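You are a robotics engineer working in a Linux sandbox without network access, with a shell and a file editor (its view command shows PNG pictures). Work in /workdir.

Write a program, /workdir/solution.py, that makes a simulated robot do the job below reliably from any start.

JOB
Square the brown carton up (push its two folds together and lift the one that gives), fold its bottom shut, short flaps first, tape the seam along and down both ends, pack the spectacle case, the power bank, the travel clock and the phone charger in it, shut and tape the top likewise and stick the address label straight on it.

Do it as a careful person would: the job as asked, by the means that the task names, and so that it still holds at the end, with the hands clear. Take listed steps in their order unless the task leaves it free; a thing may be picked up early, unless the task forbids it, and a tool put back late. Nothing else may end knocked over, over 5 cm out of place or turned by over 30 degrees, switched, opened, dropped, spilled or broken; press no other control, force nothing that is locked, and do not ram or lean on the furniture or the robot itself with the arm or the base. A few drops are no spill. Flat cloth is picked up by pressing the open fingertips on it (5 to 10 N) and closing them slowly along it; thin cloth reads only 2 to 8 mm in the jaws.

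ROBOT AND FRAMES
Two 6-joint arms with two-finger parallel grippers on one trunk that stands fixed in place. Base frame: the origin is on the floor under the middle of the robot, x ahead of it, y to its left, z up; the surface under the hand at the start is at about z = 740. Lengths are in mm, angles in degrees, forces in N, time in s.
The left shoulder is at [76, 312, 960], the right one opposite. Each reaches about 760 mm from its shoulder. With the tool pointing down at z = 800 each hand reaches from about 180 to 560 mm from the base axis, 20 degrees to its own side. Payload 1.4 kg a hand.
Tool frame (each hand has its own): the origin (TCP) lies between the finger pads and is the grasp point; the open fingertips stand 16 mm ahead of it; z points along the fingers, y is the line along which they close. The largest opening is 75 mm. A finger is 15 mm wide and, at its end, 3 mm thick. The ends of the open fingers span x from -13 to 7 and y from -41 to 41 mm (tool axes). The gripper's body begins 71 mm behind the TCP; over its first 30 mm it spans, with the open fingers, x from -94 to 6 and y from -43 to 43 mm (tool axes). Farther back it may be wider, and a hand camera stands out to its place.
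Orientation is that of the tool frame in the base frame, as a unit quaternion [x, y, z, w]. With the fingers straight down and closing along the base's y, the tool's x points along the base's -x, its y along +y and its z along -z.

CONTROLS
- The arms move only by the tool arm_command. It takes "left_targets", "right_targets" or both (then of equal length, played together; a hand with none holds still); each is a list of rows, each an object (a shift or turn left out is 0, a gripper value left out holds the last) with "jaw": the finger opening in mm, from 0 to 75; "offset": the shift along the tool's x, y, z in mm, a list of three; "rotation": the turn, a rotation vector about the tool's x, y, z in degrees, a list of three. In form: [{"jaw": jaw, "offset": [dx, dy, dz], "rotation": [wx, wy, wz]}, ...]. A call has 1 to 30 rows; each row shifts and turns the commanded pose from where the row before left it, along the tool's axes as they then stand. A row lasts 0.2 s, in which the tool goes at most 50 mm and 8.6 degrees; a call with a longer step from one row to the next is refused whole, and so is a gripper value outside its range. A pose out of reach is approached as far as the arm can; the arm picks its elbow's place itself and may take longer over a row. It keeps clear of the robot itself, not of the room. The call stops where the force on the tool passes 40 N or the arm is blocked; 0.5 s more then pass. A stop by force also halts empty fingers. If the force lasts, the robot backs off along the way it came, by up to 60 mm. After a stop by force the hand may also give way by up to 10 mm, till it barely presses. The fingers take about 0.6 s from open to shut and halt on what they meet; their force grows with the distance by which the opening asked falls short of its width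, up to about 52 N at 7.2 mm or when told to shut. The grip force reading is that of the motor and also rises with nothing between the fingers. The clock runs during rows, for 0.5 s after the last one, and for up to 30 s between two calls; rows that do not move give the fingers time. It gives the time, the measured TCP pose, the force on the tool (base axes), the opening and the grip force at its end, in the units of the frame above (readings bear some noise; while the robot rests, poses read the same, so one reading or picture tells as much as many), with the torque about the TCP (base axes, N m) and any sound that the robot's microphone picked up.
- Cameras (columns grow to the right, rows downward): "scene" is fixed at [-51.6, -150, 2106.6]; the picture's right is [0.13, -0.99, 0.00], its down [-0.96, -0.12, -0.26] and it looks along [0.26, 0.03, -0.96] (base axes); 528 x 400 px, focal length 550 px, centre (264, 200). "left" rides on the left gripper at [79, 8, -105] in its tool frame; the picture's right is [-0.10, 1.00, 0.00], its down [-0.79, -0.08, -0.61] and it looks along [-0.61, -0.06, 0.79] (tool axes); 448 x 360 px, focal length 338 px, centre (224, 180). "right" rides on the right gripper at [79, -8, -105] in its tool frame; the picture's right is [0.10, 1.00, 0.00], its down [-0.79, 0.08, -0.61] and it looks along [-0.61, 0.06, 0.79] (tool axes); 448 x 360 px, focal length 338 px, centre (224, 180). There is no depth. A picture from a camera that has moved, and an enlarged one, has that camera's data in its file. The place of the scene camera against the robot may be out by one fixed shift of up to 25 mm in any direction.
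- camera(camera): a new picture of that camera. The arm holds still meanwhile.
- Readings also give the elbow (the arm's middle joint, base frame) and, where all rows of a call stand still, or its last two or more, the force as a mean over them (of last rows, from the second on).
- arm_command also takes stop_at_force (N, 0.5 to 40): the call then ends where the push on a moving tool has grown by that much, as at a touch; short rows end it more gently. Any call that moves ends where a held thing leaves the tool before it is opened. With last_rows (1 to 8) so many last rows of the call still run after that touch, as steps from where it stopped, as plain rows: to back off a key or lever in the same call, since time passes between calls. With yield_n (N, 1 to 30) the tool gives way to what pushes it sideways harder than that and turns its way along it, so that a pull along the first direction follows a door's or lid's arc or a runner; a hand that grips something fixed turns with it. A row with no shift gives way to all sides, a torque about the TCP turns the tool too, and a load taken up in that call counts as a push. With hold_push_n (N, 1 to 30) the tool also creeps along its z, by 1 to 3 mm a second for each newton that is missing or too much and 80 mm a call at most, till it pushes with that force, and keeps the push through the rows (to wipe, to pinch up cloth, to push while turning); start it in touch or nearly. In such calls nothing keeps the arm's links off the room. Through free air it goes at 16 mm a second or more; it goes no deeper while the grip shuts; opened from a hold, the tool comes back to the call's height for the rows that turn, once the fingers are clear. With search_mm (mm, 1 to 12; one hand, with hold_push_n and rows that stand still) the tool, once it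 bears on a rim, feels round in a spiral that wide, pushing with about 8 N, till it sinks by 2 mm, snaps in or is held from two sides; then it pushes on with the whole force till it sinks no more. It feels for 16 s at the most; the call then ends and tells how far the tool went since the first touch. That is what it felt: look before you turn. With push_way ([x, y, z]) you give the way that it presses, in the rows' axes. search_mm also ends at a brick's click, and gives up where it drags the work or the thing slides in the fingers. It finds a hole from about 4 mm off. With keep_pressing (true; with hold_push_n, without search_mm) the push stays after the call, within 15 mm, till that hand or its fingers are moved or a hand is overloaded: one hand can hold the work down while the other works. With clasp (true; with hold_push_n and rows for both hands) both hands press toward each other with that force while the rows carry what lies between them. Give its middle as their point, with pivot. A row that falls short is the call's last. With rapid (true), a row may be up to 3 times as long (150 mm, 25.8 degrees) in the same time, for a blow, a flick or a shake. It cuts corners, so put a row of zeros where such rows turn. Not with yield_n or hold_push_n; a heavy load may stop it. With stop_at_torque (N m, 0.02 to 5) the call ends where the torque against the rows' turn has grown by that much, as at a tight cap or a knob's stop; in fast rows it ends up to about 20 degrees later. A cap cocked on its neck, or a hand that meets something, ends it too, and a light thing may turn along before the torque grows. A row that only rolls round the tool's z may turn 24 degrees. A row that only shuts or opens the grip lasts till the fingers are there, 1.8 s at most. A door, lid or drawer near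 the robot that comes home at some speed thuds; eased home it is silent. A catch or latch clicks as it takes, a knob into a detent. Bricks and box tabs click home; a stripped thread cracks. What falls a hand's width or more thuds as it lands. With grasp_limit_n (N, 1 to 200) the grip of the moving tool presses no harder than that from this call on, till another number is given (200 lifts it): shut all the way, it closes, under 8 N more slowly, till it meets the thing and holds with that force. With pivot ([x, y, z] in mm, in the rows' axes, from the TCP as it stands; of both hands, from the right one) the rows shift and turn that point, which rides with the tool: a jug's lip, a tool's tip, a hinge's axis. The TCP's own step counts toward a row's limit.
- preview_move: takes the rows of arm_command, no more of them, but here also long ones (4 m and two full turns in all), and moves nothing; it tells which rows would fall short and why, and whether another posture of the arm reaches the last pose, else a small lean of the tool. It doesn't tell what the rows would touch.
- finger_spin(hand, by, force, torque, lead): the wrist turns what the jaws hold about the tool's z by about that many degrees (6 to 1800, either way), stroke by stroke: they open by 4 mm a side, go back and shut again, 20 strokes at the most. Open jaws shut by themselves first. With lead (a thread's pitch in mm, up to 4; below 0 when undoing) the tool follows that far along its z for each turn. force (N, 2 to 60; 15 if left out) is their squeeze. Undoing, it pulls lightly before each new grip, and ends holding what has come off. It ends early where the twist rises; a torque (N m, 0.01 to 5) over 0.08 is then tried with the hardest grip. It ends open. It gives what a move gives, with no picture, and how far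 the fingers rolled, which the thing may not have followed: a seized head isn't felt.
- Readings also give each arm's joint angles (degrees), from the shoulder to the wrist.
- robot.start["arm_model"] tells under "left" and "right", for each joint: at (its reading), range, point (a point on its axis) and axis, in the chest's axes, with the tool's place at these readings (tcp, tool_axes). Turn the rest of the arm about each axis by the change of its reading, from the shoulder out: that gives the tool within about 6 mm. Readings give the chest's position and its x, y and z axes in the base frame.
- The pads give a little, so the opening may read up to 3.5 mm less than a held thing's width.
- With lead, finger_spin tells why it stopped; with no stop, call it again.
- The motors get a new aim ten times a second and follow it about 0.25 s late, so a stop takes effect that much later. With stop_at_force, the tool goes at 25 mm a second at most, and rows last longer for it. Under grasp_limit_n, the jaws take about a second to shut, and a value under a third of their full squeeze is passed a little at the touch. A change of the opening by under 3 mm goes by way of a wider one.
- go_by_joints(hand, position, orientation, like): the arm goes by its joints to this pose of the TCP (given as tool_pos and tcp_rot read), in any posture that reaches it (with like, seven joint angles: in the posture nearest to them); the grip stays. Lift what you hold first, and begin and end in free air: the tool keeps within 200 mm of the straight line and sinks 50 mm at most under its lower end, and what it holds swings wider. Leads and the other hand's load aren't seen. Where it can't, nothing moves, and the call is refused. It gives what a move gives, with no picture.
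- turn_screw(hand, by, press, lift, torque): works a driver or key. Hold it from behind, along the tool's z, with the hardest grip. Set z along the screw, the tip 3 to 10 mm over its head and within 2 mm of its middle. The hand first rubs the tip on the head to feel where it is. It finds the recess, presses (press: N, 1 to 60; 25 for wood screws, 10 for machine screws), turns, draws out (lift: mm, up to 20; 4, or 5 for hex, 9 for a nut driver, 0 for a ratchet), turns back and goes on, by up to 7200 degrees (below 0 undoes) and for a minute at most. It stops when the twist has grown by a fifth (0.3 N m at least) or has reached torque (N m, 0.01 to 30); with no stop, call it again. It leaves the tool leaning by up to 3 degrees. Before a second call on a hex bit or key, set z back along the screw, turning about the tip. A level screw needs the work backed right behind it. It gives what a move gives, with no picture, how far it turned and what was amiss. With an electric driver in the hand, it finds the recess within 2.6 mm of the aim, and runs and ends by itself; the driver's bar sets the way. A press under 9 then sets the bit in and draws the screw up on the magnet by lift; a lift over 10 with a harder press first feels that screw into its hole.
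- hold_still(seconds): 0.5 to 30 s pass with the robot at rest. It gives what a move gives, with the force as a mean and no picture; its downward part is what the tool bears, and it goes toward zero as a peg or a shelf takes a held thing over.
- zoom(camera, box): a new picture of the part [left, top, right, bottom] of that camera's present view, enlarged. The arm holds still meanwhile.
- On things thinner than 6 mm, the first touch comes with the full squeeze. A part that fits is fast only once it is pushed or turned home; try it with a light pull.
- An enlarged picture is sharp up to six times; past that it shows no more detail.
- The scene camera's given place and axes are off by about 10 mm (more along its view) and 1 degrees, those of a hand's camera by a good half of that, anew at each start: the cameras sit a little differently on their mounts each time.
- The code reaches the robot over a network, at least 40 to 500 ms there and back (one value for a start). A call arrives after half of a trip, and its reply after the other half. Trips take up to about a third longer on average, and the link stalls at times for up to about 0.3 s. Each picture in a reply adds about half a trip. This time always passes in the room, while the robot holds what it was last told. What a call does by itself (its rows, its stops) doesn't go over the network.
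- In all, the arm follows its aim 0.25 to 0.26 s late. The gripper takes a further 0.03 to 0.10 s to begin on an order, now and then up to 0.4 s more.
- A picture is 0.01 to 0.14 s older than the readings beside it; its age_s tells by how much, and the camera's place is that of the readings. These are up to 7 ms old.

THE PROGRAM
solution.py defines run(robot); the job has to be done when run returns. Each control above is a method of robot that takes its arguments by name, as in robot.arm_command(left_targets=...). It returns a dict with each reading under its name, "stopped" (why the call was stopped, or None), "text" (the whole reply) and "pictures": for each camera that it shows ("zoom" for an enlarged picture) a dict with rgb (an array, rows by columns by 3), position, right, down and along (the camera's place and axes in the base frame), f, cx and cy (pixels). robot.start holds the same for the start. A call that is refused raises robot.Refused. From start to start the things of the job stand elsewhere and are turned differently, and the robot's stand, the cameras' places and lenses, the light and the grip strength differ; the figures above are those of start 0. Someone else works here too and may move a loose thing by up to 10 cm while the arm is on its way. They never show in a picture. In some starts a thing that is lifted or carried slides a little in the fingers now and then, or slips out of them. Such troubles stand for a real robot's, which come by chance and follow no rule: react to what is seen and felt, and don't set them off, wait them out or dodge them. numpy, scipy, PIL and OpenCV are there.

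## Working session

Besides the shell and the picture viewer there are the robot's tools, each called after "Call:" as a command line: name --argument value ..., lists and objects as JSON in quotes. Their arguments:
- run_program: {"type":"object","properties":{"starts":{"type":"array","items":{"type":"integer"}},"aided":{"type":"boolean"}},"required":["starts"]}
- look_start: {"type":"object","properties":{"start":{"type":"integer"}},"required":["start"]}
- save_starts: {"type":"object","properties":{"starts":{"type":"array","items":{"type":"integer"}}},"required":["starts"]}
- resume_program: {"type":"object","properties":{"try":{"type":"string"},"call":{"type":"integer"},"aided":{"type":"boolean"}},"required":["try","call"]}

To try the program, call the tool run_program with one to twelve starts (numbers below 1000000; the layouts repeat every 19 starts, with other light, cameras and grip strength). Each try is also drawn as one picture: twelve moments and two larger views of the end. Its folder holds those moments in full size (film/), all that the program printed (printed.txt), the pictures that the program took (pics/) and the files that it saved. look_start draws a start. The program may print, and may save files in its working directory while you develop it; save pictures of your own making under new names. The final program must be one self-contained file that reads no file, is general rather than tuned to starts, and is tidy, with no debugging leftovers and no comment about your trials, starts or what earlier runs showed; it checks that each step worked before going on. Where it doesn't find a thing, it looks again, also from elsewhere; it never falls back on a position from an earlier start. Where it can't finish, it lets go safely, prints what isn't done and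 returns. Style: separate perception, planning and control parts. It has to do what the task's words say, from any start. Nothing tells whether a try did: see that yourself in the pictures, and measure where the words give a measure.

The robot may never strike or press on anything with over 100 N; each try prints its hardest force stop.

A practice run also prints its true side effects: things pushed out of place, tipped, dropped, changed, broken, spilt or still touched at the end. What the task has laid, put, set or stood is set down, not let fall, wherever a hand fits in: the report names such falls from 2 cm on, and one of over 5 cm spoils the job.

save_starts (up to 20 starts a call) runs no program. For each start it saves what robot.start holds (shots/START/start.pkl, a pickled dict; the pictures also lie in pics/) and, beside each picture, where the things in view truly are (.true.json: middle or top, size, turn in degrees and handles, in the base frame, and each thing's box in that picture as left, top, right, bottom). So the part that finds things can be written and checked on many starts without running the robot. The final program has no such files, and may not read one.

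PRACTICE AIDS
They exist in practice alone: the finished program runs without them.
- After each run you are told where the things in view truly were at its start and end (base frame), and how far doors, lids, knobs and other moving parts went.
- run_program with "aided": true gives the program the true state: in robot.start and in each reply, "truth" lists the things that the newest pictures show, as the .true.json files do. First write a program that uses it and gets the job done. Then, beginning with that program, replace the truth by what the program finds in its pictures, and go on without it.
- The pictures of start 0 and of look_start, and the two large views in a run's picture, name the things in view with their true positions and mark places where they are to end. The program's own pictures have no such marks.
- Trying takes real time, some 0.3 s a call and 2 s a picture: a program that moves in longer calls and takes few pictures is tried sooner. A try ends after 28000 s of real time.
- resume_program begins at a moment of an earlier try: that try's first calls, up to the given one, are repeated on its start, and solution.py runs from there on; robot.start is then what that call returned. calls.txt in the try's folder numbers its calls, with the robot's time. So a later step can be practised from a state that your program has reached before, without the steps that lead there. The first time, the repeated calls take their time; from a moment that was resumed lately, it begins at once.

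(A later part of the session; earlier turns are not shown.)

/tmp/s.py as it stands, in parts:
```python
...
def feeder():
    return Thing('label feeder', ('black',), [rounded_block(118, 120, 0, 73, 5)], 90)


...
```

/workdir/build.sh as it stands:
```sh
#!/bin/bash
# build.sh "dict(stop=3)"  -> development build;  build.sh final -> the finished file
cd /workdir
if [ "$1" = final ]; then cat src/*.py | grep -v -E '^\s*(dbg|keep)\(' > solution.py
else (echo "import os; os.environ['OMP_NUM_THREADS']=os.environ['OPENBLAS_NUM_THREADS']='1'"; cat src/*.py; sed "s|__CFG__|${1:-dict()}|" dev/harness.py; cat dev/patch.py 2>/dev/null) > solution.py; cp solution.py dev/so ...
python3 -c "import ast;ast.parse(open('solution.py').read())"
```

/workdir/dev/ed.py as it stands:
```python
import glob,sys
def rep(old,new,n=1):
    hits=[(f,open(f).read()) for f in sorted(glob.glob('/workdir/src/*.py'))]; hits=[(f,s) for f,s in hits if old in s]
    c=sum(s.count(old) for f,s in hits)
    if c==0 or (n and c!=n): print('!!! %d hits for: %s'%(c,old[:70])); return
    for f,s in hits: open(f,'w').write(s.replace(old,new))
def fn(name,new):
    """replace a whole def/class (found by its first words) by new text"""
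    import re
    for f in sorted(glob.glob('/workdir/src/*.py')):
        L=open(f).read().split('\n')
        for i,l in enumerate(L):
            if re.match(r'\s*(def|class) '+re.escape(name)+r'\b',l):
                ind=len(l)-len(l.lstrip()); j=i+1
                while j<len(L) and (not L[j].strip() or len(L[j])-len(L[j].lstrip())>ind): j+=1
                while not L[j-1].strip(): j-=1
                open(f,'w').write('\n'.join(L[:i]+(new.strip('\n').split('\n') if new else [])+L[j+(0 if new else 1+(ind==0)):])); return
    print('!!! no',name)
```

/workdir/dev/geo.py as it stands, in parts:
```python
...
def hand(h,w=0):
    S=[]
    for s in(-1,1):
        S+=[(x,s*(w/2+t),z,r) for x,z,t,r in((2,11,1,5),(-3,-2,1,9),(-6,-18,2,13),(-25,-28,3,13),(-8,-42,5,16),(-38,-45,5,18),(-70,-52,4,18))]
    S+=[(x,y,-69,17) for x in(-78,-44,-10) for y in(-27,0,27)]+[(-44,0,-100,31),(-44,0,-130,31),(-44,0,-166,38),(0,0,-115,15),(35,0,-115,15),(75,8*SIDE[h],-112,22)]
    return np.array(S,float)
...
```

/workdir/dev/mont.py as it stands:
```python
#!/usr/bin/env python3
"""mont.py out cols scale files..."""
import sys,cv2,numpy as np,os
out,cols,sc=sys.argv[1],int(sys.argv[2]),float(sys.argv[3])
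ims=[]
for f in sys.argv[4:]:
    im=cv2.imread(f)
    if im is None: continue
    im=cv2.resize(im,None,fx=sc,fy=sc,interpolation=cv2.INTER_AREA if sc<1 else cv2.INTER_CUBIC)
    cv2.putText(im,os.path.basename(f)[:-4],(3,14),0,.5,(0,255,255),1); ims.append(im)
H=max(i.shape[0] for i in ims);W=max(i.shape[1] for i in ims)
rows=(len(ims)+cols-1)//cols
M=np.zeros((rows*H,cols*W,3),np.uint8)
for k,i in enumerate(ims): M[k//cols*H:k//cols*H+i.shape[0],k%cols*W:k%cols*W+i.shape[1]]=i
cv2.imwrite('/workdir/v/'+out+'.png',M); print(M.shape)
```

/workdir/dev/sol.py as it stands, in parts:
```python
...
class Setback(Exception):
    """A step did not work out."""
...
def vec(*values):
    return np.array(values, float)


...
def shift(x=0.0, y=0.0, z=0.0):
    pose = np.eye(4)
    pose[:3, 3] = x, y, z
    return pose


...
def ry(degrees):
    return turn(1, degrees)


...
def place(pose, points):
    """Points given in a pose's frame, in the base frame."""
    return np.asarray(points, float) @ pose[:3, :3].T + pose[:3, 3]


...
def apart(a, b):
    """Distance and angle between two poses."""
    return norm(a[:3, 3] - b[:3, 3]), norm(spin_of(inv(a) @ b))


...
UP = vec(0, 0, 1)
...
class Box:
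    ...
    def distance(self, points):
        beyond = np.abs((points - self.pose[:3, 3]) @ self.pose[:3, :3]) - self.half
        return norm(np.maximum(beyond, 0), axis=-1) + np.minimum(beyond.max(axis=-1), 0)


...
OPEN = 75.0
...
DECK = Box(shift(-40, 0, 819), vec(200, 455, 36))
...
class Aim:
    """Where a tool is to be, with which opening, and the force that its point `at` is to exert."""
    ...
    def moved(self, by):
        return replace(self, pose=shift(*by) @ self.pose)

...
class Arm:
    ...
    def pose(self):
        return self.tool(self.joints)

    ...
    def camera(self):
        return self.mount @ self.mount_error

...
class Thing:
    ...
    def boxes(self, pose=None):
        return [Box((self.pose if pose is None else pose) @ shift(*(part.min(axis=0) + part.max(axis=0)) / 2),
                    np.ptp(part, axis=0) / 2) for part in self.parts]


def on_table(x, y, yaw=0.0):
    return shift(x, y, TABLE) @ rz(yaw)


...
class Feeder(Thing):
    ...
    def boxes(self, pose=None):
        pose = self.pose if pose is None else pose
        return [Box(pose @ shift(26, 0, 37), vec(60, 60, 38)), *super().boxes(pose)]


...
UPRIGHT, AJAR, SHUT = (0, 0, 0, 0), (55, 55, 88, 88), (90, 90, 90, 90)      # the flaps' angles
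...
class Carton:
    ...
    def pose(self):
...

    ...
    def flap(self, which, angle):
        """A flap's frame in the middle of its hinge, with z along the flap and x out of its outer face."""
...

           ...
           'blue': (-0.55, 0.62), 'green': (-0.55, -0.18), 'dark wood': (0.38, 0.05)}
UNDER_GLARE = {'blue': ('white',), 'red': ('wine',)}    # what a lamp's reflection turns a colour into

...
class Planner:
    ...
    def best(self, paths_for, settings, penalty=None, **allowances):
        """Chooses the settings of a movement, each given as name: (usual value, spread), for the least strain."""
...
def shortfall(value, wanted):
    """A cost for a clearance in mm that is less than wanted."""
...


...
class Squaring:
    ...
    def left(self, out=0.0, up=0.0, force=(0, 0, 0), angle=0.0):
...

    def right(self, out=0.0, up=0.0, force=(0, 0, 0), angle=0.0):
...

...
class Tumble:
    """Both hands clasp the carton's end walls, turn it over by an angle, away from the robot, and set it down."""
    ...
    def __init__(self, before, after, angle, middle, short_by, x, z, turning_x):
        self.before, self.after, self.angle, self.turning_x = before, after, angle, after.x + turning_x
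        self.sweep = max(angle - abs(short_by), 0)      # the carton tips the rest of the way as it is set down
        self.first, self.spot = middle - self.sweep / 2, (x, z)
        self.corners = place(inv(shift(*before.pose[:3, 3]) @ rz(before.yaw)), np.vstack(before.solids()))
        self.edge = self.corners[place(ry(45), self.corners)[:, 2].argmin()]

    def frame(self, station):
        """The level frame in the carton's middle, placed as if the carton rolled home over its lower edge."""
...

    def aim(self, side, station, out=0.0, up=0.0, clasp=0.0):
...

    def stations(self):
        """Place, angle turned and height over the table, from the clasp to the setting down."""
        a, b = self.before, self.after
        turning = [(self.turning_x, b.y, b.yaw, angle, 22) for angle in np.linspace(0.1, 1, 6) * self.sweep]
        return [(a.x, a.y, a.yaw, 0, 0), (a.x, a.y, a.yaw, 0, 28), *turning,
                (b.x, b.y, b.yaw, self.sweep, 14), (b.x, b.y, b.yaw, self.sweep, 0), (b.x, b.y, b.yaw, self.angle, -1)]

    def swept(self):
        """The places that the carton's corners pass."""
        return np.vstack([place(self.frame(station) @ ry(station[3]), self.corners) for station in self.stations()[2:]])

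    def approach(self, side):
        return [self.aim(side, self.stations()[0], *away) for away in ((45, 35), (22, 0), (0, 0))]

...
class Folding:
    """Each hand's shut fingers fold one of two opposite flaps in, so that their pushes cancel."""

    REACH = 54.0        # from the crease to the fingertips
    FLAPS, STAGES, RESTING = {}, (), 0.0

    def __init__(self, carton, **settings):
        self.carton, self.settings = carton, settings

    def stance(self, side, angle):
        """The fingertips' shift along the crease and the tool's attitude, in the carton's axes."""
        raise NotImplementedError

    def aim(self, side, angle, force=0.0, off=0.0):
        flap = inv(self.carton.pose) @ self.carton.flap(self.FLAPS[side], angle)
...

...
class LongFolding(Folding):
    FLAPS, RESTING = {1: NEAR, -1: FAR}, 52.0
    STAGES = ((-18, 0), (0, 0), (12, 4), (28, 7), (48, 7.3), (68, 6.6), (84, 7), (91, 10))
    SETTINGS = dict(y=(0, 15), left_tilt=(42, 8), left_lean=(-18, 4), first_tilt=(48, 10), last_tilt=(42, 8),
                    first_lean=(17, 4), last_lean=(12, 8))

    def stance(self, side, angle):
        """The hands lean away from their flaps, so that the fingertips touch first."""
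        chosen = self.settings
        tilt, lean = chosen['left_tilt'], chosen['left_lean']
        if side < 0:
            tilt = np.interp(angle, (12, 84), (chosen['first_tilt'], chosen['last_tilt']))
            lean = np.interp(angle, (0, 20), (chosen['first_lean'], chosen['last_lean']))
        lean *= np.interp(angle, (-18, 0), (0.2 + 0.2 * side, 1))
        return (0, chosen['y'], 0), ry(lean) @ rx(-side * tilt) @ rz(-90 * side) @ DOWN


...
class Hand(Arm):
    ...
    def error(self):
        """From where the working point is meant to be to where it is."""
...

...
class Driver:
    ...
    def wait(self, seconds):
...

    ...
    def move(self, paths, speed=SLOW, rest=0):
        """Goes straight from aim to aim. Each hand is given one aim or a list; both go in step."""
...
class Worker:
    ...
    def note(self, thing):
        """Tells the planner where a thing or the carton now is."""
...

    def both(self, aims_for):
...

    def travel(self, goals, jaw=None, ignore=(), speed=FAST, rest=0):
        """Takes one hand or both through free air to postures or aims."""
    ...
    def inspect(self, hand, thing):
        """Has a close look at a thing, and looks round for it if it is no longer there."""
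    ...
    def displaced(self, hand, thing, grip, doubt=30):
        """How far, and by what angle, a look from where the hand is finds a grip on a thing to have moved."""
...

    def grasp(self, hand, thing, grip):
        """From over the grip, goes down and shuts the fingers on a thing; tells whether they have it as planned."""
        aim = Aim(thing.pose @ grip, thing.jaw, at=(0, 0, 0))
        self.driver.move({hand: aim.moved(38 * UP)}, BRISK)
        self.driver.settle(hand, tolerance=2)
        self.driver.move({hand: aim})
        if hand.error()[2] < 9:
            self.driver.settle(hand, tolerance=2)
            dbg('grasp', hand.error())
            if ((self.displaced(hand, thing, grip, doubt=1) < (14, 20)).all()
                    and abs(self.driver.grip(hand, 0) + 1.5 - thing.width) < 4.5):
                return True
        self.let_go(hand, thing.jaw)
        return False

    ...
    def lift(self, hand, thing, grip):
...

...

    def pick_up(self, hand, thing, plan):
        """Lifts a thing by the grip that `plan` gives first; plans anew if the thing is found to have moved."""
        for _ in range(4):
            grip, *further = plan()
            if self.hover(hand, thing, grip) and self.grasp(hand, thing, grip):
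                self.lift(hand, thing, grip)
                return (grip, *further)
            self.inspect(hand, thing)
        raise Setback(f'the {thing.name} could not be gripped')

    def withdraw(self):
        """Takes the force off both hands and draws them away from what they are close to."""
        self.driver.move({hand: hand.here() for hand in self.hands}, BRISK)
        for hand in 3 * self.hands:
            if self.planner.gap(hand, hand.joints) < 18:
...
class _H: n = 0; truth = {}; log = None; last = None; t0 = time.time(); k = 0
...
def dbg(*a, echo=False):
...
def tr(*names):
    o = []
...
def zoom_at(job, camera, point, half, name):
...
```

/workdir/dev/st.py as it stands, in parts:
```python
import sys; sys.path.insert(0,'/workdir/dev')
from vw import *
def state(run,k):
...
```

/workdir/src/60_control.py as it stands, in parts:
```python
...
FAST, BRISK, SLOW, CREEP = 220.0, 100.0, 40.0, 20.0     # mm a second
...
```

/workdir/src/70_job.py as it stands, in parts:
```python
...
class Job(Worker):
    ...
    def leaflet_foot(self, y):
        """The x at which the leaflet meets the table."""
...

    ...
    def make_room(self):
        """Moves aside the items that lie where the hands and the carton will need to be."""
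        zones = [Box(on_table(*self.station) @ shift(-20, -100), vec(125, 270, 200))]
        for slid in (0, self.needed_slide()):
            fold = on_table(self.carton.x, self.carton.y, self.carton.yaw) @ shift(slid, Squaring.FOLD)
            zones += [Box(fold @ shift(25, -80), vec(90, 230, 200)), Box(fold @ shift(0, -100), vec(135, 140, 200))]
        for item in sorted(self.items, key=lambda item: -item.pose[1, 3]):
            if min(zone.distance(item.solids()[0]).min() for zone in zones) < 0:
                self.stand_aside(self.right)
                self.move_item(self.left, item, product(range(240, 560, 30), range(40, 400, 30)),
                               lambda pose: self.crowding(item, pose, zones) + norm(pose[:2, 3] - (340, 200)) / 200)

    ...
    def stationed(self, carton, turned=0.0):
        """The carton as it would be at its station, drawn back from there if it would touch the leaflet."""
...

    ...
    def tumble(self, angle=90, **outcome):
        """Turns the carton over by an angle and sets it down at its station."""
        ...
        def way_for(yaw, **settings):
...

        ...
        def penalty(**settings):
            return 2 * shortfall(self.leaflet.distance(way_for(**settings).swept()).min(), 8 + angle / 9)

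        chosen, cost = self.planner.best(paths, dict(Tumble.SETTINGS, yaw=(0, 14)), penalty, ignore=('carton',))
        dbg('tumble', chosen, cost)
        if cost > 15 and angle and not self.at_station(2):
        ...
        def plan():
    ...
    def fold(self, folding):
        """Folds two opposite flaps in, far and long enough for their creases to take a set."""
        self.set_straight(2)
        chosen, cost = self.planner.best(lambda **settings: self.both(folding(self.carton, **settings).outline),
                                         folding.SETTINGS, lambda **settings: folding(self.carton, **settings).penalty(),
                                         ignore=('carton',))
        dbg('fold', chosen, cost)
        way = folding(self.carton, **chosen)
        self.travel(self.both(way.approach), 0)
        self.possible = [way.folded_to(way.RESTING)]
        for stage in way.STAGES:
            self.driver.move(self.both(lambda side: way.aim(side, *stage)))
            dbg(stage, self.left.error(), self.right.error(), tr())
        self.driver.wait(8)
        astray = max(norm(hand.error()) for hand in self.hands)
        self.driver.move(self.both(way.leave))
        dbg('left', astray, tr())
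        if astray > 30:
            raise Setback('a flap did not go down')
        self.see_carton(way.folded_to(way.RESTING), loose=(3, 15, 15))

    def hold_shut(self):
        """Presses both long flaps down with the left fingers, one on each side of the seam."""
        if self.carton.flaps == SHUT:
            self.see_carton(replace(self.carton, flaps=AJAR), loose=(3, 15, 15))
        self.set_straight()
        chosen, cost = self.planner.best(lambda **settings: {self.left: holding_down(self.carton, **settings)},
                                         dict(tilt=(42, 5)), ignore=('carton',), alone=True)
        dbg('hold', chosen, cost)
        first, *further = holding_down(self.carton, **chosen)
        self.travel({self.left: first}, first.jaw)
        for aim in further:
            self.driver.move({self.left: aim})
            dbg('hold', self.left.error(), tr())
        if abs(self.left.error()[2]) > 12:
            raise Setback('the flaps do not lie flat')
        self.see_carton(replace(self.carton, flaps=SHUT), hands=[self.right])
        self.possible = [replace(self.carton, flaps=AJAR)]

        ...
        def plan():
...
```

```bash
cd /workdir && cat > /tmp/e.py <<'EOF'
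import sys; sys.path.insert(0,'/workdir/dev')
from ed import *
rep("UNDER_GLARE = {'blue': ('white',), 'red': ('wine',)}    # what a lamp's reflection turns a colour into",
    "TINGED = {'blue': ('white',), 'red': ('wine',), 'wine': ('red',)}    # what glare or deep shade turns a colour into")
rep("UNDER_GLARE","TINGED",0)
fn('hover','''
    def hover(self, hand, thing, grip, sure):
        """Brings the open hand over its grip on a thing; tells whether the thing is still there."""
        self.travel({hand: Aim(thing.pose @ grip).moved(self.HOVER * UP)}, OPEN)
        return sure or (self.displaced(hand, thing, grip) < (15, 12)).all()
''')
rep("def grasp(self, hand, thing, grip):","def grasp(self, hand, thing, grip, sure):")
rep("if ((self.displaced(hand, thing, grip, doubt=1) < (14, 20)).all()\n","if ((sure or (self.displaced(hand, thing, grip, doubt=1) < (14, 20)).all())\n")
fn('pick_up','''
    def pick_up(self, hand, thing, plan):
        """Lifts a thing by the grip that `plan` gives first; plans anew if the thing is found to have moved."""
        sure = False    # that the thing has not moved, and only looked so from close by, in the hand's shadow
        for _ in range(4):
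            grip, *further = plan()
            before = thing.pose
            if self.hover(hand, thing, grip, sure) and self.grasp(hand, thing, grip, sure):
                self.lift(hand, thing, grip)
                return (grip, *further)
            self.inspect(hand, thing)
            sure = not sure and apart(before, thing.pose)[0] < 9
        raise Setback(f'the {thing.name} could not be gripped')
''')
fn('swept','''
    def swept(self):
        """The places that the carton's corners pass as it turns, and those as it is set down."""
        places = [place(self.frame(station) @ ry(station[3]), self.corners) for station in self.stations()]
        return np.vstack(places[2:-3]), np.vstack(places[-3:])
''')
rep("""            return 2 * shortfall(self.leaflet.distance(way_for(**settings).swept()).min(), 8 + angle / 9)

        chosen, cost = self.planner.best(paths, dict(Tumble.SETTINGS, yaw=(0, 14)), penalty, ignore=('carton',))
""","""            turning, landing = (self.leaflet.distance(places).min() for places in way_for(**settings).swept())
            return 2 * shortfall(turning, 8 + angle / 5) + shortfall(landing, 8)

        settings = dict(Tumble.SETTINGS, yaw=(0, 14))
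        if self.carton.lying and not angle:
            settings['middle'] = (-55, 8)       # one fingertip over the other keeps the end walls upright
        chosen, cost = self.planner.best(paths, settings, penalty, ignore=('carton',))
""")
rep("""        for stage in way.STAGES:
            self.driver.move(self.both(lambda side: way.aim(side, *stage)))
            dbg(stage, self.left.error(), self.right.error(), tr())
        self.driver.wait(8)
""","""        for angle, force in way.STAGES:
            self.push_flaps(way, angle, force)
        self.driver.wait(8)
""")
rep('''    def hold_shut(self):
''','''    def push_flaps(self, way, angle, force):
        """Pushes both flaps on to an angle. If one catches, the hands stay with their flaps and push harder."""
        angles = {side: angle for side in way.FLAPS}
        for extra in (0, 3, 5.5, 8):
            self.driver.move(self.both(lambda side: way.aim(side, angles[side], force + extra)))
            angles = {hand.side: min(way.reached(hand.side, hand.tip) + 8, 90) for hand in self.hands}
            dbg((angle, force + extra), angles, self.left.error(), self.right.error(), tr())
            if angle not in way.CATCHING or min(angles.values()) > angle:
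                return

    def hold_shut(self):
''')
rep("""    FLAPS, STAGES, RESTING = {}, (), 0.0
""","""    FLAPS, STAGES, RESTING = {}, (), 0.0
    CATCHING = ()       # the stages at which a flap may catch on the edges of those under it
""")
rep("""    def approach(self, side):
        return self.aim(side, self.STAGES[0][0], off=10)""",'''    def reached(self, side, tip):
        """The angle to which fingertips at some place have folded their flap."""
        out, _, up = place(inv(self.carton.flap(self.FLAPS[side], 0)), tip)
        return np.degrees(np.arctan2(4 - out, up))

    def approach(self, side):
        return self.aim(side, self.STAGES[0][0], off=10)''')
rep("""    STAGES = ((-18, 0), (0, 0), (12, 4), (28, 7), (48, 7.3), (68, 6.6), (84, 7), (91, 10))
""","""    STAGES = ((-18, 0), (0, 0), (12, 4), (26, 7), (36, 8), (50, 7.3), (68, 6.6), (84, 7), (91, 10))
    CATCHING = (36, 50)
""")
EOF
python3 /tmp/e.py; ./build.sh "dict(stop=6)"; dev/py <<'EOF'
for run in ('095_start0','095_start16','095_start4'):
    job=state(run,5); print(run,job.carton,job.station,job.leaflet.pose[:3,2],job.leaflet_foot(-122), job.leaflet.half)
    class Stop(Exception): pass
    def tv(*a,**k): raise Stop
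    job.travel=tv
    try: job.tumble(lying=False)
    except Stop: pass
EOF
```

```text
095_start0 Carton(x=np.float64(324.2625649035811), y=np.float64(-92.54970121092985), yaw=np.float64(4.4807049427252865), corner=np.float64(80.85033801634019), flaps=(np.float64(0.0), np.float64(0.0), np.float64(0.0), np.float64(0.0)), lying=True, other_end_shut=False) (np.float64(399.14473430382924), -122.0, 1.5) [-0.9  0.   0.4] 490.14473430382924 [166.5 237.8   2. ]
# 0 tumble {middle=-5.1 short_by=-12.5 x=18.3 z=4.0 turning_x=-0.5 yaw=-12.2} 40.0 l0J3=172 l6s30:leaflet=4 r7J4=83 G3l0s-8=8 pen0.0
# 0 tumble {middle=-42.6 short_by=-0.1 x=12.8 z=11.7 turning_x=-0.0 yaw=-0.0} 16.2 l0J3=171 G3l0s-8=12 pen0.1
095_start16 Carton(x=np.float64(342.3032399097952), y=np.float64(-184.8660933118245), yaw=np.float64(0.40655803614459946), corner=np.float64(81.20337964964513), flaps=(np.float64(0.0), np.float64(0.0), np.float64(0.0), np.float64(0.0)), lying=True, other_end_shut=False) (np.float64(401.01694209241884), -122.0, 1.5) [-0.9  0.   0.4] 492.01694209241884 [165.9 224.9   2. ]
# 0 tumble {middle=-13.3 short_by=-5.5 x=5.1 z=2.9 turning_x=-4.1 yaw=-13.1} 4.6 l1*J4=-83 pen0.0
095_start4 Carton(x=np.float64(383.91536474095057), y=np.float64(-237.47583316155493), yaw=np.float64(-12.76834582920411), corner=np.float64(79.77852658186156), flaps=(np.float64(0.0), np.float64(0.0), np.float64(0.0), np.float64(0.0)), lying=True, other_end_shut=False) (415, -122.0, 1.5) [-0.9 -0.   0.4] 516.9400045968365 [165.  206.9   2. ]
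# 0 tumble {middle=-22.1 short_by=-2.6 x=1.7 z=-0.1 turning_x=-8.8 yaw=-11.5} 1.6  pen0.1
```

```bash
cd /workdir && cat dev/harness.py | head -150; cat dev/exp.sh build.sh
```

```text
# ---- development harness (not part of the final file) ----
import os, pickle, time, sys, traceback, hashlib, json, io
np.set_printoptions(precision=1, suppress=True, linewidth=200)
cv2.setNumThreads(1)
CFG = __CFG__
class _H: n = 0; truth = {}; log = None; last = None; t0 = time.time(); k = 0
def _f(a): return '%.1f' % a if isinstance(a, (float, np.floating)) else '{' + ' '.join(f'{k}={_f(v)}' for k, v in a.items()) + '}' if isinstance(a, dict) else str(a)
def leads(tracks, batch, reply):
    m = re.search(r'in row (\d+)', reply['stopped'] or ''); row = batch[int(m[1]) - 1 if m else -1]; o = []
    for h in tracks:
        d = apart(h.tool(row[h][0]), h.tool(h.read))
        if d[0] > 95 or m: o += ['lead', h.name[0], '%.0f/%.0f' % d, np.round(row[h][0] - h.read).astype(int)]
    return o
def dbg(*a, echo=False):
    if not a: return
    print('#', _H.n, *map(_f, a), file=_H.log, flush=True)
    if echo: print('<%d %s>' % (_H.n, str(a[1])[:60]), end=' ')
class _P(pickle.Pickler):
    def persistent_id(s, o):
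        if isinstance(o, _Spy): return '@robot'
        if isinstance(o, type) and globals().get(o.__name__) is o and o.__module__ == __name__: return o.__name__
class _U(pickle.Unpickler):
    def persistent_load(s, k): return getattr(_H, 'spy', None) if k == '@robot' else globals()[k]
def _dump(o, f):
    with open(f, 'wb') as g: _P(g).dump(o)
def _load(f): return _U(open(f, 'rb')).load()
def keep(name, data):
    _H.k += 1; _dump((data, _H.truth), f'k_{_H.n:04d}_{name}.pkl')
def _key(r): return hashlib.md5(repr([round(r['clock'], 0) * 0, r['left_joint angles'], r['right_joint angles']]).encode()).hexdigest()[:12]
def T(name): return _H.truth.get(name)
def tr(*names):
    o = []
    for k, t in _H.truth.items():
        if 'now' in t and abs(t['now']) > 2.5 and not names: o.append(''.join(w[0] for w in k.split()) + ':%.0f' % t['now'] + '?' * (t['n'] < _H.n))
        if k in names or (k == 'brown carton' and not names): o.append('%s %d,%d,%d y%d t%d' % (k[-6:], *t['centre'], t['yaw'], t['tilt']) + '?' * (t['n'] < _H.n))
    return ' '.join(sorted(o))
def vs_truth(th, pose):
    t = T(th.name) or T('red ' + th.name)
    if pose is None: return 'none'
    p = place(pose, (-141.5, 51, 0) if 'gun' in th.name else (0, 0, 0))[:2]; o = '%.0f,%.0f/%.0f' % (*p, heading(pose))
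    return o + (' err %.1f,%.1f/%.1f' % (*(p - t['centre'][:2]), wrap(heading(pose) - t['yaw'] - 90 * ('gun' not in th.name), th.symmetry)) if t else '')
def carton_vs_truth(c):
    o = '%.0f,%.0f/%.1f c%.1f f%s' % (c.x, c.y, c.yaw, c.corner, np.round(c.flaps).astype(int)); t = T('brown carton')
    if not t: return o
    e = min((c.wall(k)[0][:3, 3] - t['centre'] for k in (0, 1)), key=norm)
    return o + ' err %s | %s' % (e, tr())
class _Spy:
    def __init__(s, r): s._r = r; s.start = r.start; s.Refused = r.Refused; s._see(r.start)
    def _see(s, r):
        for t in r.get('truth') or []: _H.truth[t['name'].replace('brown carton ', '')] = dict(t, n=_H.n)
        if 'left_tool_pos' in r: _H.last = r
    def __getattr__(s, name):
        def call(**kw):
            try: r = getattr(s._r, name)(**kw)
            except s.Refused as e: dbg('REFUSED', name, e); raise
            _H.n += 1; s._see(r)
            ex = ' | '.join(l for l in r['text'].split('\n') if not l.startswith(('left_', 'right_', 'chest', 'clock', 'left joints', 'right joints', 'stops so far')))
            if name not in ('camera', 'zoom', 'preview_move'): print(_H.n, name[:3], ' '.join(f"{h[0]}{np.round(r[h+'_tool_pos']).astype(int).tolist()} w{r[h+'_width']:.0f}".replace(', ', ',') for h in ('left', 'right') if h + '_targets' in kw or kw.get('hand') == h), tr(), '!! ' + ex if ex else '', file=_H.log, flush=True)
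            return r
        return call
def run(robot):
    _H.log = open('log.txt', 'w'); _H.spy = spy = _Spy(robot); first = 0
    if robot.start['clock'] > 0:
        f = CFG.get('state') or f'/workdir/states/{_key(robot.start)}.pkl'
        job, first, _H.n, _H.truth = _load(f); spy._see(robot.start); job.driver._take(robot.start); first = CFG.get('first', first)
    else: job = Job(spy)
    if 'patch' in globals(): patch(job)
    for k, (name, step) in list(enumerate(job.steps()))[first:CFG.get('stop')]:
        dbg('STEP', k, name)
        try: job.attempt(step, CFG.get('tries', 3))
        except Exception as e:
            dbg(traceback.format_exc()); print('FAIL', k, name, _H.n, repr(e)[:200]); break
        job.driver.wait(0.5)
        _dump((job, k + 1, _H.n, _H.truth), f'/workdir/states/{_key(_H.last)}.pkl'); _dump((job, k + 1, _H.n, _H.truth), f'state_{k + 1}.pkl')
        print(f'{k + 1}@{_H.n}', end=' '); dbg('DONE', k, 'clock', _H.last['clock'], 'real', time.time() - _H.t0, 'cpu', time.process_time())
    print('real', round(time.time() - _H.t0), 'cpu', round(time.process_time()))
def explain(P, paths, ignore=(), touching=(), alone=False):
    o = []; J = {}; W = {}
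    for arm, aims in paths.items():
        J[arm] = q = arm.solve(np.array([a.pose for a in aims])); W[arm] = w = max(arm.width if a.jaw is None else a.jaw for a in aims)
        l = q + arm.effort_for(q, [a.force for a in aims], aims[0].at) / STIFFNESS
        for tag, z in (('', q), ('*', l)):
            m = np.minimum(z - arm.offsets - JOINT_RANGE[0], JOINT_RANGE[1] - z + arm.offsets); i, j = np.unravel_index(m.argmin(), m.shape)
            if m.min() < 5 and (not tag or np.abs(l - q)[i].max() > 1): o.append(f'{arm.name[0]}{i}{tag}J{j + 1}={z[i, j]:.0f}')
        for n in P.obstacles:
            if n in ignore: continue
            g = P.room_gap(arm, l if n == 'robot' else q, w, set(P.obstacles) - {n}, touching)
            if g.min() < 7:
                c, r = arm.spheres(q[g.argmin()], w); s = np.abs(np.min([b.distance(c) - r for b in P.obstacles[n]], 0) - g.min()).argmin()
                o.append(f'{arm.name[0]}{g.argmin()}s{s}:{n[-7:]}={g.min():.0f}')
    if not alone:
        a = next(iter(paths)); b = P.other(a); g = P.arm_gap(a, J[a], W[a], J.get(b), W.get(b))
        if g.min() < 8: o.append(f'arms{g.argmin()}={g.min():.0f}')
    C = {a: a.commands_for(J[a], a.effort_for(J[a], [m.force for m in paths[a]], paths[a][0].at)) for a in paths}
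    for a in paths:
        c, r = a.spheres(C[a], W[a], as_read=True)
        for k, b in enumerate(ROBOT_BODY):
            g = b.distance(c[..., :-3, :]) - r[:-3]; i, j = np.unravel_index(g.argmin(), g.shape)
            if g.min() < 16: o.append(f'G{k}{a.name[0]}{i}s{j - len(r)}={g.min():.0f}')
    if len(C) == 2:
        g = sphere_gaps(*[x for a in C for x in a.spheres(C[a], W[a], as_read=True)])
        if g.min() < 12: o.append(f'Garms{g.argmin()}={g.min():.0f}')
    return ' '.join(o)
class _C(float): pass
_best = Planner.best
def _best2(P, paths_for, settings, penalty=None, **k):
    ch, c = _best(P, paths_for, settings, penalty, **k); c = _C(c); c.why = explain(P, paths_for(**ch), **k) + (' pen%.1f' % penalty(**ch) if penalty else ''); return ch, c
Planner.best = _best2
_f0 = _f
def _f(a): return '%.1f %s' % (a, a.why) if isinstance(a, _C) else _f0(a)
def snap(job, name):
    job.driver.wait(0.5); _dump((job, 0, _H.n, _H.truth), f'/workdir/states/{name}.pkl'); print(name, '@', _H.n)
def zoom_at(job, camera, point, half, name):
    p = job.driver.robot.camera(camera=camera)['pictures'][camera]; d = np.array(point) - p['position']; z = d @ p['along']
    u, v, h = p['cx'] + p['f'] * (d @ p['right']) / z, p['cy'] + p['f'] * (d @ p['down']) / z, p['f'] * half / z
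    H, W = np.shape(p['rgb'])[:2]; box = [int(max(u - h, 0)), int(max(v - .8 * h, 0)), int(min(u + h, W)), int(min(v + .8 * h, H))]
    cv2.imwrite(f'z_{name}.png', np.array(job.driver.robot.zoom(camera=camera, box=box)['pictures']['zoom']['rgb'], np.uint8)[..., ::-1])
_route = Planner.route
def _route2(P, arm, goal, jaw=None, ignore=()):
    try: return _route(P, arm, goal, jaw, ignore)
    except Setback as e: raise Setback(f"{e} [from: {explain(P, {arm: [Aim(arm.pose, jaw)]}, ignore)}] [to: {explain(P, {arm: [Aim(arm.tool(goal), jaw)]}, ignore)}]")
Planner.route = _route2
#!/bin/bash
# exp.sh "cfg" < patch : one-off development build with a patch
cd /workdir; ./build.sh "$1"; cat >> solution.py
#!/bin/bash
# build.sh "dict(stop=3)"  -> development build;  build.sh final -> the finished file
cd /workdir
if [ "$1" = final ]; then cat src/*.py | grep -v -E '^\s*(dbg|keep)\(' > solution.py
else (echo "import os; os.environ['OMP_NUM_THREADS']=os.environ['OPENBLAS_NUM_THREADS']='1'"; cat src/*.py; sed "s|__CFG__|${1:-dict()}|" dev/harness.py; cat dev/patch.py 2>/dev/null) > solution.py; cp solution.py dev/sol.py; fi
python3 -c "import ast;ast.parse(open('solution.py').read())"
```

```bash
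cd /workdir && dev/exp.sh "dict(stop=6,tries=1)" <<'EOF'
def patch(job):
    mv=job.driver.move
    def move(aims,speed=SLOW,**k):
        if speed==70:
            for i in range(len(aims[job.left])):
                mv({h:a[i] for h,a in aims.items()},speed,**k)
                dbg('station',i,job.left.tip,job.right.tip,job.left.error(),job.right.error(),tr(),tr('carton leaflet'))
                if i in (2,4,6):
                    zoom_at(job,'scene',(400,-120,850),260,f'{_H.n}'); job.driver.robot.camera(camera='left'); job.driver.robot.camera(camera='right')
        else: mv(aims,speed,**k)
    job.driver.move=move
EOF
grep -n "def move" -A22 src/60_control.py
```

```text
150:    def move(self, paths, speed=SLOW, rest=0):
151-        """Goes straight from aim to aim. Each hand is given one aim or a list; both go in step."""
152-        paths = {hand: aims if isinstance(aims, list) else [aims] for hand, aims in paths.items()}
153-        tracks = {hand: [hand.aim] for hand in paths}
154-        for aims in zip(*paths.values()):
155-            legs = [(tracks[hand][-1], aim) for hand, aim in zip(paths, aims)]
156-            length = max(max(norm(place(a.pose, b.at) - place(b.pose, b.at)), 2.5 * apart(a.pose, b.pose)[1],
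157-                             3 * norm(vec(*a.force) - b.force)) for a, b in legs)
158-            count = int(length / (speed * ROW_TIME)) + 1
159-            for hand, (a, b) in zip(paths, legs):
160-                tracks[hand] += [a.towards(b, (number + 1) / count) for number in range(count)]
161-        self.play({hand: track[1:] for hand, track in tracks.items()}, rest)
162-
163-    def swing(self, routes, jaw=None, speed=FAST, rest=0):
164-        """Goes by the joints through lists of postures."""
165-        tracks = {hand: [] for hand in routes}
166-        starts = {hand: hand.goal for hand in routes}
167-        for goals in zip(*routes.values()):
168-            length = 0.0
169-            for hand, goal in zip(routes, goals):
170-                poses = hand.tool(np.linspace(starts[hand], goal, 9))
171-                length = max(length, 8 * np.max([apart(a, b) for a, b in zip(poses, poses[1:])] * vec(1, 5.8)))
172-            count = int(length / (speed * ROW_TIME)) + 1
```

Call:
resume_program --try "095_start16" --call 135 --aided true

```text
start 16: the program ran to its end; ended at 320 s after 30 calls; force stops 0; side effects: none; picture: runs/096_start16/film.png
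truly, at the start (base frame, mm): spectacle case middle [288.0, 232.0, 757.0], turned 174.0 degrees; brown carton inside top [295.0, -195.0, 818.0], turned -90.0 degrees; power bank middle [216.0, 51.0, 751.0], turned 1.0 degrees; travel clock middle [511.0, 181.0, 753.0], turned -37.0 degrees; phone charger middle [401.0, 166.0, 754.0], turned -56.0 degrees; address label middle [510.0, 70.0, 815.0], turned -90.0 degrees; brown carton left wall middle [340.0, -160.0, 748.0], turned to 2.0 degrees (shut 90.0, open 0.0); brown carton left bottom flap middle [255.0, -160.0, 748.0], turned to 0.0 degrees (shut 90.0, open 0.0); brown carton front bottom flap middle [251.0, -195.0, 742.0], turned to 0.0 degrees (shut 90.0, open 0.0); brown carton left top flap middle [425.0, -160.0, 748.0], turned to 0.0 degrees (shut 90.0, open 0.0); brown carton front top flap middle [429.0, -195.0, 742.0], turned to 0.0 degrees (shut 90.0, open 0.0); brown carton back wall middle [340.0, -345.0, 751.0], turned to 178.0 degrees (shut 90.0, open 0.0); brown carton back bottom flap middle [251.0, -345.0, 751.0], turned to 0.0 degrees (shut 90.0, open 0.0); carton leaflet middle [568.0, -260.0, 883.0], turned -90.0 degrees; brown carton back top flap middle [429.0, -345.0, 751.0], turned to 0.0 degrees (shut 90.0, open 0.0); label feeder middle [536.0, 70.0, 777.0], turned -90.0 degrees
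truly, at the end (base frame, mm): brown carton middle [345.0, -106.0, 750.0], turned -101.0 degrees; spectacle case middle [288.0, 232.0, 757.0], turned 174.0 degrees; brown carton inside top [308.0, -99.0, 831.0], turned -101.0 degrees; power bank middle [216.0, 51.0, 751.0], turned 1.0 degrees; travel clock middle [511.0, 181.0, 753.0], turned -37.0 degrees; phone charger middle [401.0, 166.0, 754.0], turned -56.0 degrees; address label middle [510.0, 70.0, 815.0], turned -90.0 degrees; brown carton back bottom flap middle [271.0, -96.0, 911.0], turned to 0.1 degrees (shut 90.0, open 0.0); brown carton left bottom flap middle [290.0, 17.0, 835.0], turned to -0.0 degrees (shut 90.0, open 0.0); brown carton right bottom flap middle [247.0, -203.0, 834.0], turned to -0.4 degrees (shut 90.0, open 0.0); brown carton back wall middle [358.0, -113.0, 903.0], turned to 91.8 degrees (shut 90.0, open 0.0); brown carton left wall middle [373.0, 1.0, 827.0], turned to 88.2 degrees (shut 90.0, open 0.0); brown carton right wall middle [330.0, -219.0, 827.0], turned to 88.2 degrees (shut 90.0, open 0.0); brown carton back top flap middle [445.0, -130.0, 895.0], turned to 0.3 degrees (shut 90.0, open 0.0); brown carton left top flap middle [456.0, -16.0, 819.0], turned to 0.0 degrees (shut 90.0, open 0.0); brown carton right top flap middle [413.0, -235.0, 819.0], turned to 0.0 degrees (shut 90.0, open 0.0)
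truly, parts that move: brown carton left wall turns from 90 (shut) to 0 (open) degrees: 2 at the start, 2 to 135 on the way, 88.2 at the end; brown carton left bottom flap turns from 90 (shut) to 0 (open) degrees: 0 at the start, 0 to 0 on the way, -0 at the end; brown carton front bottom flap turns from 90 (shut) to 0 (open) degrees: 0 at the start, -2.1 to 2.6 on the way, 2.6 at the end; brown carton left top flap turns from 90 (shut) to 0 (open) degrees: 0 at the start, 0 to 0 on the way, 0 at the end; brown carton front top flap turns from 90 (shut) to 0 (open) degrees: 0 at the start, 0 to 2.4 on the way, 2.4 at the end; brown carton back wall turns from 90 (shut) to 0 (open) degrees: 178 at the start, 45 to 178 on the way, 91.8 at the end; brown carton back bottom flap turns from 90 (shut) to 0 (open) degrees: 0 at the start, 0 to 0.1 on the way, 0.1 at the end; brown carton back top flap turns from 90 (shut) to 0 (open) degrees: 0 at the start, 0 to 0.3 on the way, 0.3 at the end
<165 the carton did not turn over> FAIL 5 standing it up 165 Setback('the carton did not turn over')
real 173 cpu 6
```

```bash
cd /workdir && dev/g 096 16 | cut -c1-220; ls runs/096_start16 runs/096_start16/pics | tail -32; python3 dev/mont.py a 3 1 runs/096_start16/z_*.png
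```

```text
# 135 tumble {middle=-13.3 short_by=-5.5 x=5.1 z=2.9 turning_x=-4.1 yaw=-13.1} 4.6 l1*J4=-83 pen0.0
# 138 span 231.7 [0.9 1.9 -3.1] [-0.7 1. -1.4] carton 338,-170,742 y-90 t0? lw:90
# 139 station 0 [337.5 1.9 864.4] [292.6 -224.7 863. ] [1.9 -2.8 5.2] [3.5 -3.3 3.8] carton 338,-170,742 y-90 t0? lw:91 eaflet 568,-260,883 y-90 t0
# 140 station 1 [340.9 1.1 890.8] [292.7 -224.2 886.2] [4.9 -3.5 6.8] [3.3 -2.7 2.2] carton 338,-170,742 y-90 t0? lw:92 eaflet 568,-260,883 y-90 t0
# 141 station 2 [341.9 1.2 904.4] [294. -223.5 899.4] [6. -3.4 4.3] [4.7 -2.1 -0.8] carton 338,-170,742 y-90 t0? lw:91 eaflet 568,-260,883 y-90 t0
# 146 station 3 [341.6 2.2 907.8] [293.7 -223.3 906. ] [6.1 -2.5 1.2] [4.9 -2. -0.6] carton 302,-101,820 y-101 t13 lw:89 eaflet 568,-260,883 y-90 t0?
# 147 station 4 [359.4 -0.2 901. ] [311.2 -224.7 902. ] [1.5 -0.3 -2. ] [-0.1 1.3 -1.1] carton 297,-99,823 y-102 t29 lw:89 eaflet 568,-260,883 y-90 t0?
# 152 station 5 [392.8 -6.1 889.2] [346.5 -231.1 894.8] [-0.2 1.1 -0.4] [0.1 2.1 5.3] carton 312,-102,828 y-102 t45 lw:88 eaflet 568,-260,883 y-90 t0?
# 153 station 6 [395.2 -4.9 883.6] [350.5 -230.7 892.5] [-1.9 2.3 2. ] [-0.1 2.5 11. ] carton 313,-102,825 y-101 t46 lw:88 eaflet 568,-260,883 y-90 t0?
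# 157 turned 230.4 [-1.9 2.3 2. ] [-0.1 2.5 11. ] carton 313,-102,825 y-101 t46 lw:88
# 158 down 229.2 [-7. 3.5 19.8] [-0.9 3.9 20. ] carton 317,-103,828 y-101 t48 lw:88
# 165 carton 0.78 356,-110/-11.7 c89.4 f[0 0 0 0] err [11.2 -3.6 -8.3] | carton 345,-106,750 y-101 t5 fbf:3? lw:88
# 165 SETBACK the carton did not turn over | <lambda>:2442 tumble:2130
z_147.png
z_153.png

runs/096_start16/pics:
177_scene.json
177_scene.png
178_zoom.json
178_zoom.png
179_left.json
179_left.png
180_right.json
180_right.png
183_scene.json
183_scene.png
184_zoom.json
184_zoom.png
185_left.json
185_left.png
186_right.json
186_right.png
189_scene.json
189_scene.png
190_zoom.json
190_zoom.png
191_left.json
191_left.png
192_right.json
192_right.png
200_left.json
200_left.png
201_right.json
201_right.png
(400, 1584, 3)
```

View /workdir/v/a.png

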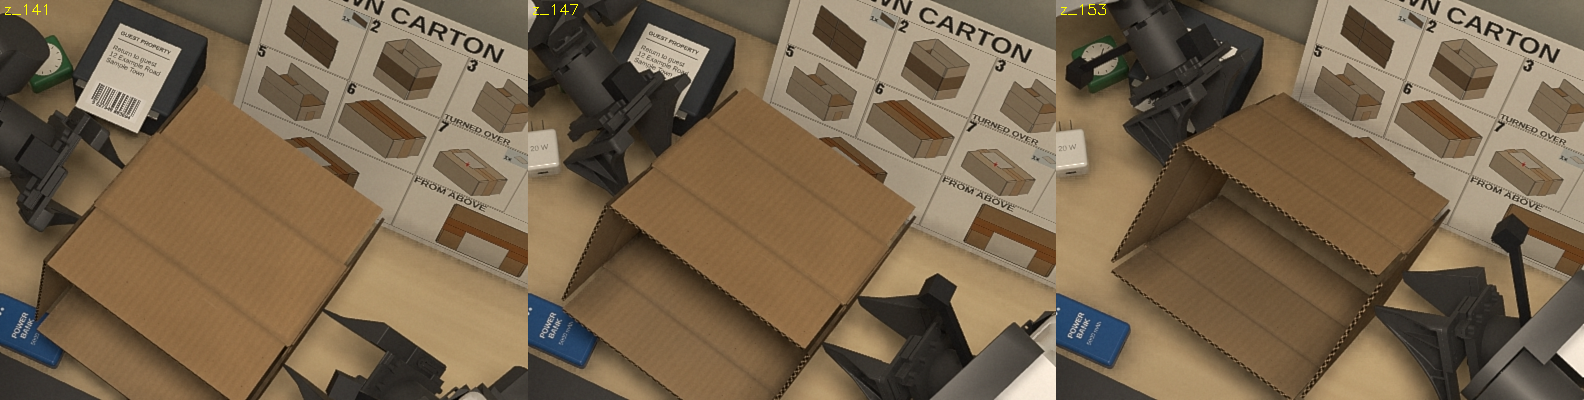

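```bash
cd /workdir && cat > /tmp/e.py <<'EOF'
import sys; sys.path.insert(0,'/workdir/dev')
from ed import *
rep("""            turning, landing = (self.leaflet.distance(places).min() for places in way_for(**settings).swept())
            return 2 * shortfall(turning, 8 + angle / 5) + shortfall(landing, 8)
""","""            turning, landing = way_for(**settings).swept()
            return sum(2 * shortfall(box.distance(turning).min(), 8 + angle / 6) + shortfall(box.distance(landing).min(), 8)
                       for box in (self.leaflet, DECK, *self.feeder.boxes()))
""")
rep("""        zones = [Box(on_table(*self.station) @ shift(-20, -100), vec(125, 270, 200))]
""","""        station = on_table(*self.station)
        zones = [Box(station @ shift(-20, -100), vec(125, 270, 200)), Box(station @ shift(-100), vec(100, 150, 200))]
""")
EOF
python3 /tmp/e.py; ./build.sh "dict(stop=6)"; dev/py <<'EOF'
for run in ('095_start0','095_start16','095_start4'):
    job=state(run,5)
    class Stop(Exception): pass
    def tv(*a,**k): raise Stop
    job.travel=tv
    for c,o in ((job.carton,dict(lying=False)),(job.stationed(job.carton),dict(lying=False)),(job.stationed(replace(job.carton,lying=False,flaps=SHUT)),dict(lying=True, other_end_shut=True, flaps=UPRIGHT)),(job.stationed(replace(job.carton,other_end_shut=True)),dict(lying=False))):
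        job.note(c)
        try: job.tumble(**o)
        except Stop: pass
    print()
EOF
```

```text
# 0 tumble {middle=-4.3 short_by=-14.3 x=17.6 z=3.8 turning_x=23.4 yaw=-12.1} 68.9 l0J3=171 l6s30:leaflet=4 r7J4=83 G3l0s-8=12 pen25.0
# 0 tumble {middle=-42.6 short_by=-0.1 x=12.8 z=11.7 turning_x=-0.0 yaw=-0.0} 16.2 l0J3=171 G3l0s-8=12 pen0.1
# 0 tumble {middle=-13.9 short_by=13.6 x=12.5 z=9.0 turning_x=17.0 yaw=-8.0} 39.5 l1*J4=-82 r7J4=83 pen11.4
# 0 tumble {middle=-17.3 short_by=2.7 x=2.3 z=-1.3 turning_x=0.2 yaw=-8.3} 0.8  pen0.0
# 0 tumble {middle=-9.6 short_by=6.9 x=-14.6 z=-0.4 turning_x=-6.3 yaw=-9.4} 9.9 l1*J4=-80 pen0.0

# 0 tumble {middle=-15.9 short_by=11.4 x=24.8 z=1.0 turning_x=5.7 yaw=-5.0} 38.9 r7J4=84 pen3.1
# 0 tumble {middle=-48.7 short_by=-0.0 x=3.2 z=5.1 turning_x=-8.0 yaw=-0.1} 3.5  pen1.9
# 0 tumble {middle=-16.3 short_by=12.6 x=13.1 z=15.9 turning_x=13.8 yaw=-6.8} 32.9 l1*J4=-84 r7J4=84 pen4.3
# 0 tumble {middle=-18.3 short_by=-3.2 x=-4.7 z=0.3 turning_x=-0.1 yaw=-7.8} 1.0  pen0.0
# 0 tumble {middle=-14.8 short_by=-9.2 x=-18.5 z=9.9 turning_x=-0.2 yaw=-7.4} 25.1 l1*J4=-84 l6s9:s label=2 pen0.0

# 0 tumble {middle=-23.3 short_by=-5.0 x=3.5 z=1.1 turning_x=-2.5 yaw=-9.7} 2.2  pen0.5
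# 0 tumble {middle=-12.4 short_by=-10.6 x=10.5 z=4.8 turning_x=3.9 yaw=-11.3} 19.1 l1*J4=-81 r7J4=81 pen4.1
# 0 tumble {middle=-18.0 short_by=2.4 x=2.1 z=1.2 turning_x=-0.2 yaw=-9.7} 0.9  pen0.0
# 0 tumble {middle=-12.7 short_by=7.1 x=-15.1 z=8.4 turning_x=-3.6 yaw=-11.2} 13.6 l1*J4=-81 pen2.2
```

```bash
cd /workdir && sed -n 48,92p src/50_planning.py; cat > /tmp/e.py <<'EOF'
import sys; sys.path.insert(0,'/workdir/dev')
from ed import *
rep("self.before, self.after, self.angle, self.turning_x = before, after, angle, after.x + turning_x","self.before, self.after, self.angle, self.turning_x = before, after, angle, turning_x")
rep("""        turning = [(self.turning_x, b.y, b.yaw, angle, 22) for angle in np.linspace(0.1, 1, 6) * self.sweep]
""","""        turning = [(b.x + self.turning_x * min(3 - 3 * share, 1), b.y, a.yaw + share * (b.yaw - a.yaw), share * self.sweep, 22)
                   for share in np.linspace(0.1, 1, 6)]
""")
rep("return np.vstack(places[2:-3]), np.vstack(places[-3:])","return np.vstack(places[2:-4]), np.vstack(places[-4:])")
EOF
python3 /tmp/e.py; ./build.sh "dict(stop=6)"; cat > /tmp/tt.py <<'EOF'
for run in ('095_start0','095_start16','095_start4'):
    job=state(run,5)
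    class Stop(Exception): pass
    def tv(*a,**k): raise Stop
    job.travel=tv
    for c,o in ((job.carton,dict(lying=False)),(job.stationed(job.carton),dict(lying=False)),(job.stationed(replace(job.carton,lying=False,flaps=SHUT)),dict(lying=True, other_end_shut=True, flaps=UPRIGHT)),(job.stationed(replace(job.carton,other_end_shut=True)),dict(lying=False))):
        job.note(c)
        try: job.tumble(**o)
        except Stop: pass
    print()
EOF
dev/py < /tmp/tt.py
```

```text
    def guard_gap(self, commands, jaws):
        """The gap that the robot's own guard sees round the commanded arms, to its body and to one another."""
        spheres = [arm.spheres(own, jaws.get(arm), as_read=True) for arm, own in commands.items()]
        gaps = [(box.distance(centres[..., :-3, :]) - radii[:-3]).min() - 6 * (box is DECK)
                for centres, radii in spheres[:len(jaws)] for box in ROBOT_BODY]
        return min(gaps + [sphere_gaps(*one, *other).min() for one, other in combinations(spheres, 2)])

    def strain(self, paths, ignore=(), touching=(), alone=False):
        """A cost for following aims, given for one arm or for both: 0 with room to spare all round."""
        cost, joints, commands, jaws = 0.0, {}, {}, {}
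        for arm, aims in paths.items():
            joints[arm] = arm.solve(np.array([aim.pose for aim in aims]))
            jaws[arm] = max(arm.width if aim.jaw is None else aim.jaw for aim in aims)
            effort = arm.effort_for(joints[arm], [aim.force for aim in aims], aims[0].at)
            commands[arm] = arm.commands_for(joints[arm], effort)
            margin = min(arm.margin(joints[arm]).min(), arm.margin(commands[arm] + arm.offsets).min() + 2)
            gap = self.room_gap(arm, joints[arm], jaws[arm], ignore, touching).min()
            cost += max(8 - margin, 0) ** 2 / 8 + 10 * max(3 - margin, 0) + shortfall(gap, 12)
        if not alone:
            arm = next(iter(paths))
            other = self.other(arm)
            commands.setdefault(other, other.command)
            cost += shortfall(self.arm_gap(arm, joints[arm], jaws[arm], joints.get(other), jaws.get(other)).min(), 16)
        gap = self.guard_gap(commands, jaws)
        return cost + shortfall(gap, 16) + 3 * max(8 - gap, 0)

    def best(self, paths_for, settings, penalty=None, **allowances):
        """Chooses the settings of a movement, each given as name: (usual value, spread), for the least strain."""
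        usual, spread = np.array(list(settings.values()), float).T

        def chosen(away):
            return dict(zip(settings, usual + away * spread))

        def cost(away):
            return ((away ** 2 + away ** 4).sum() + (penalty(**chosen(away)) if penalty else 0)
                    + self.strain(paths_for(**chosen(away)), **allowances))

        away, least = descend(cost, 0 * usual, 1, 20 * len(usual) + 20, self.rng, enough=0.3)
        if least > 0.5:
            polished = minimize(cost, away, method='BFGS', options=dict(maxiter=14, eps=0.01))
            away, least = polished.x, polished.fun
        return chosen(away), least

    def look_postures(self, arm, targets, eye, spread, border=None):
        """Free postures whose hand camera is near an eye point and looks at some points, with a cost for each.
# 0 tumble {middle=-3.5 short_by=-12.6 x=18.0 z=-5.0 turning_x=19.2 yaw=-12.2} 39.0 l0J3=171 l1*J4=-81 l6s30:leaflet=6 r7J4=83 G3l0s-8=8 pen0.0
# 0 tumble {middle=-42.6 short_by=-0.1 x=12.8 z=11.7 turning_x=-0.0 yaw=-0.0} 16.2 l0J3=171 G3l0s-8=12 pen0.1
# 0 tumble {middle=-8.8 short_by=8.7 x=9.7 z=-1.0 turning_x=21.5 yaw=-11.8} 13.6 l1*J4=-82 r7J4=83 pen0.1
# 0 tumble {middle=-17.6 short_by=2.8 x=2.7 z=-0.5 turning_x=-1.6 yaw=-8.2} 0.8  pen0.0
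# 0 tumble {middle=-9.7 short_by=6.9 x=-14.3 z=-0.5 turning_x=-0.0 yaw=-9.4} 9.8 l1*J4=-80 r6s13:table=7 pen0.0

# 0 tumble {middle=-14.8 short_by=0.4 x=25.8 z=6.1 turning_x=-5.2 yaw=-8.8} 48.3 l1*J4=-84 r7J4=84 pen14.5
# 0 tumble {middle=-48.7 short_by=-0.0 x=3.2 z=5.1 turning_x=-14.3 yaw=-0.0} 3.8  pen1.9
# 0 tumble {middle=-10.6 short_by=7.5 x=9.5 z=6.3 turning_x=20.5 yaw=-12.2} 9.8 l7J4=85 l1*J4=-83 r7J4=83 pen0.0
# 0 tumble {middle=-18.3 short_by=3.3 x=-4.6 z=0.3 turning_x=1.6 yaw=-7.8} 1.0  pen0.0
# 0 tumble {middle=-14.8 short_by=-9.2 x=-18.5 z=9.8 turning_x=-0.1 yaw=-7.4} 25.1 l1*J4=-84 l6s9:s label=2 pen0.0

# 0 tumble {middle=-22.3 short_by=-2.5 x=3.3 z=-0.6 turning_x=5.2 yaw=-10.8} 1.5  pen0.2
# 0 tumble {middle=-12.5 short_by=-9.1 x=12.5 z=4.1 turning_x=14.3 yaw=-12.8} 14.8 l7J4=88 l1*J4=-82 pen2.1
# 0 tumble {middle=-18.0 short_by=2.4 x=1.9 z=1.3 turning_x=-0.1 yaw=-9.7} 0.9  pen0.0
# 0 tumble {middle=-11.4 short_by=6.3 x=-15.7 z=6.8 turning_x=1.0 yaw=-12.0} 12.7 l1*J4=-80 pen2.1
```

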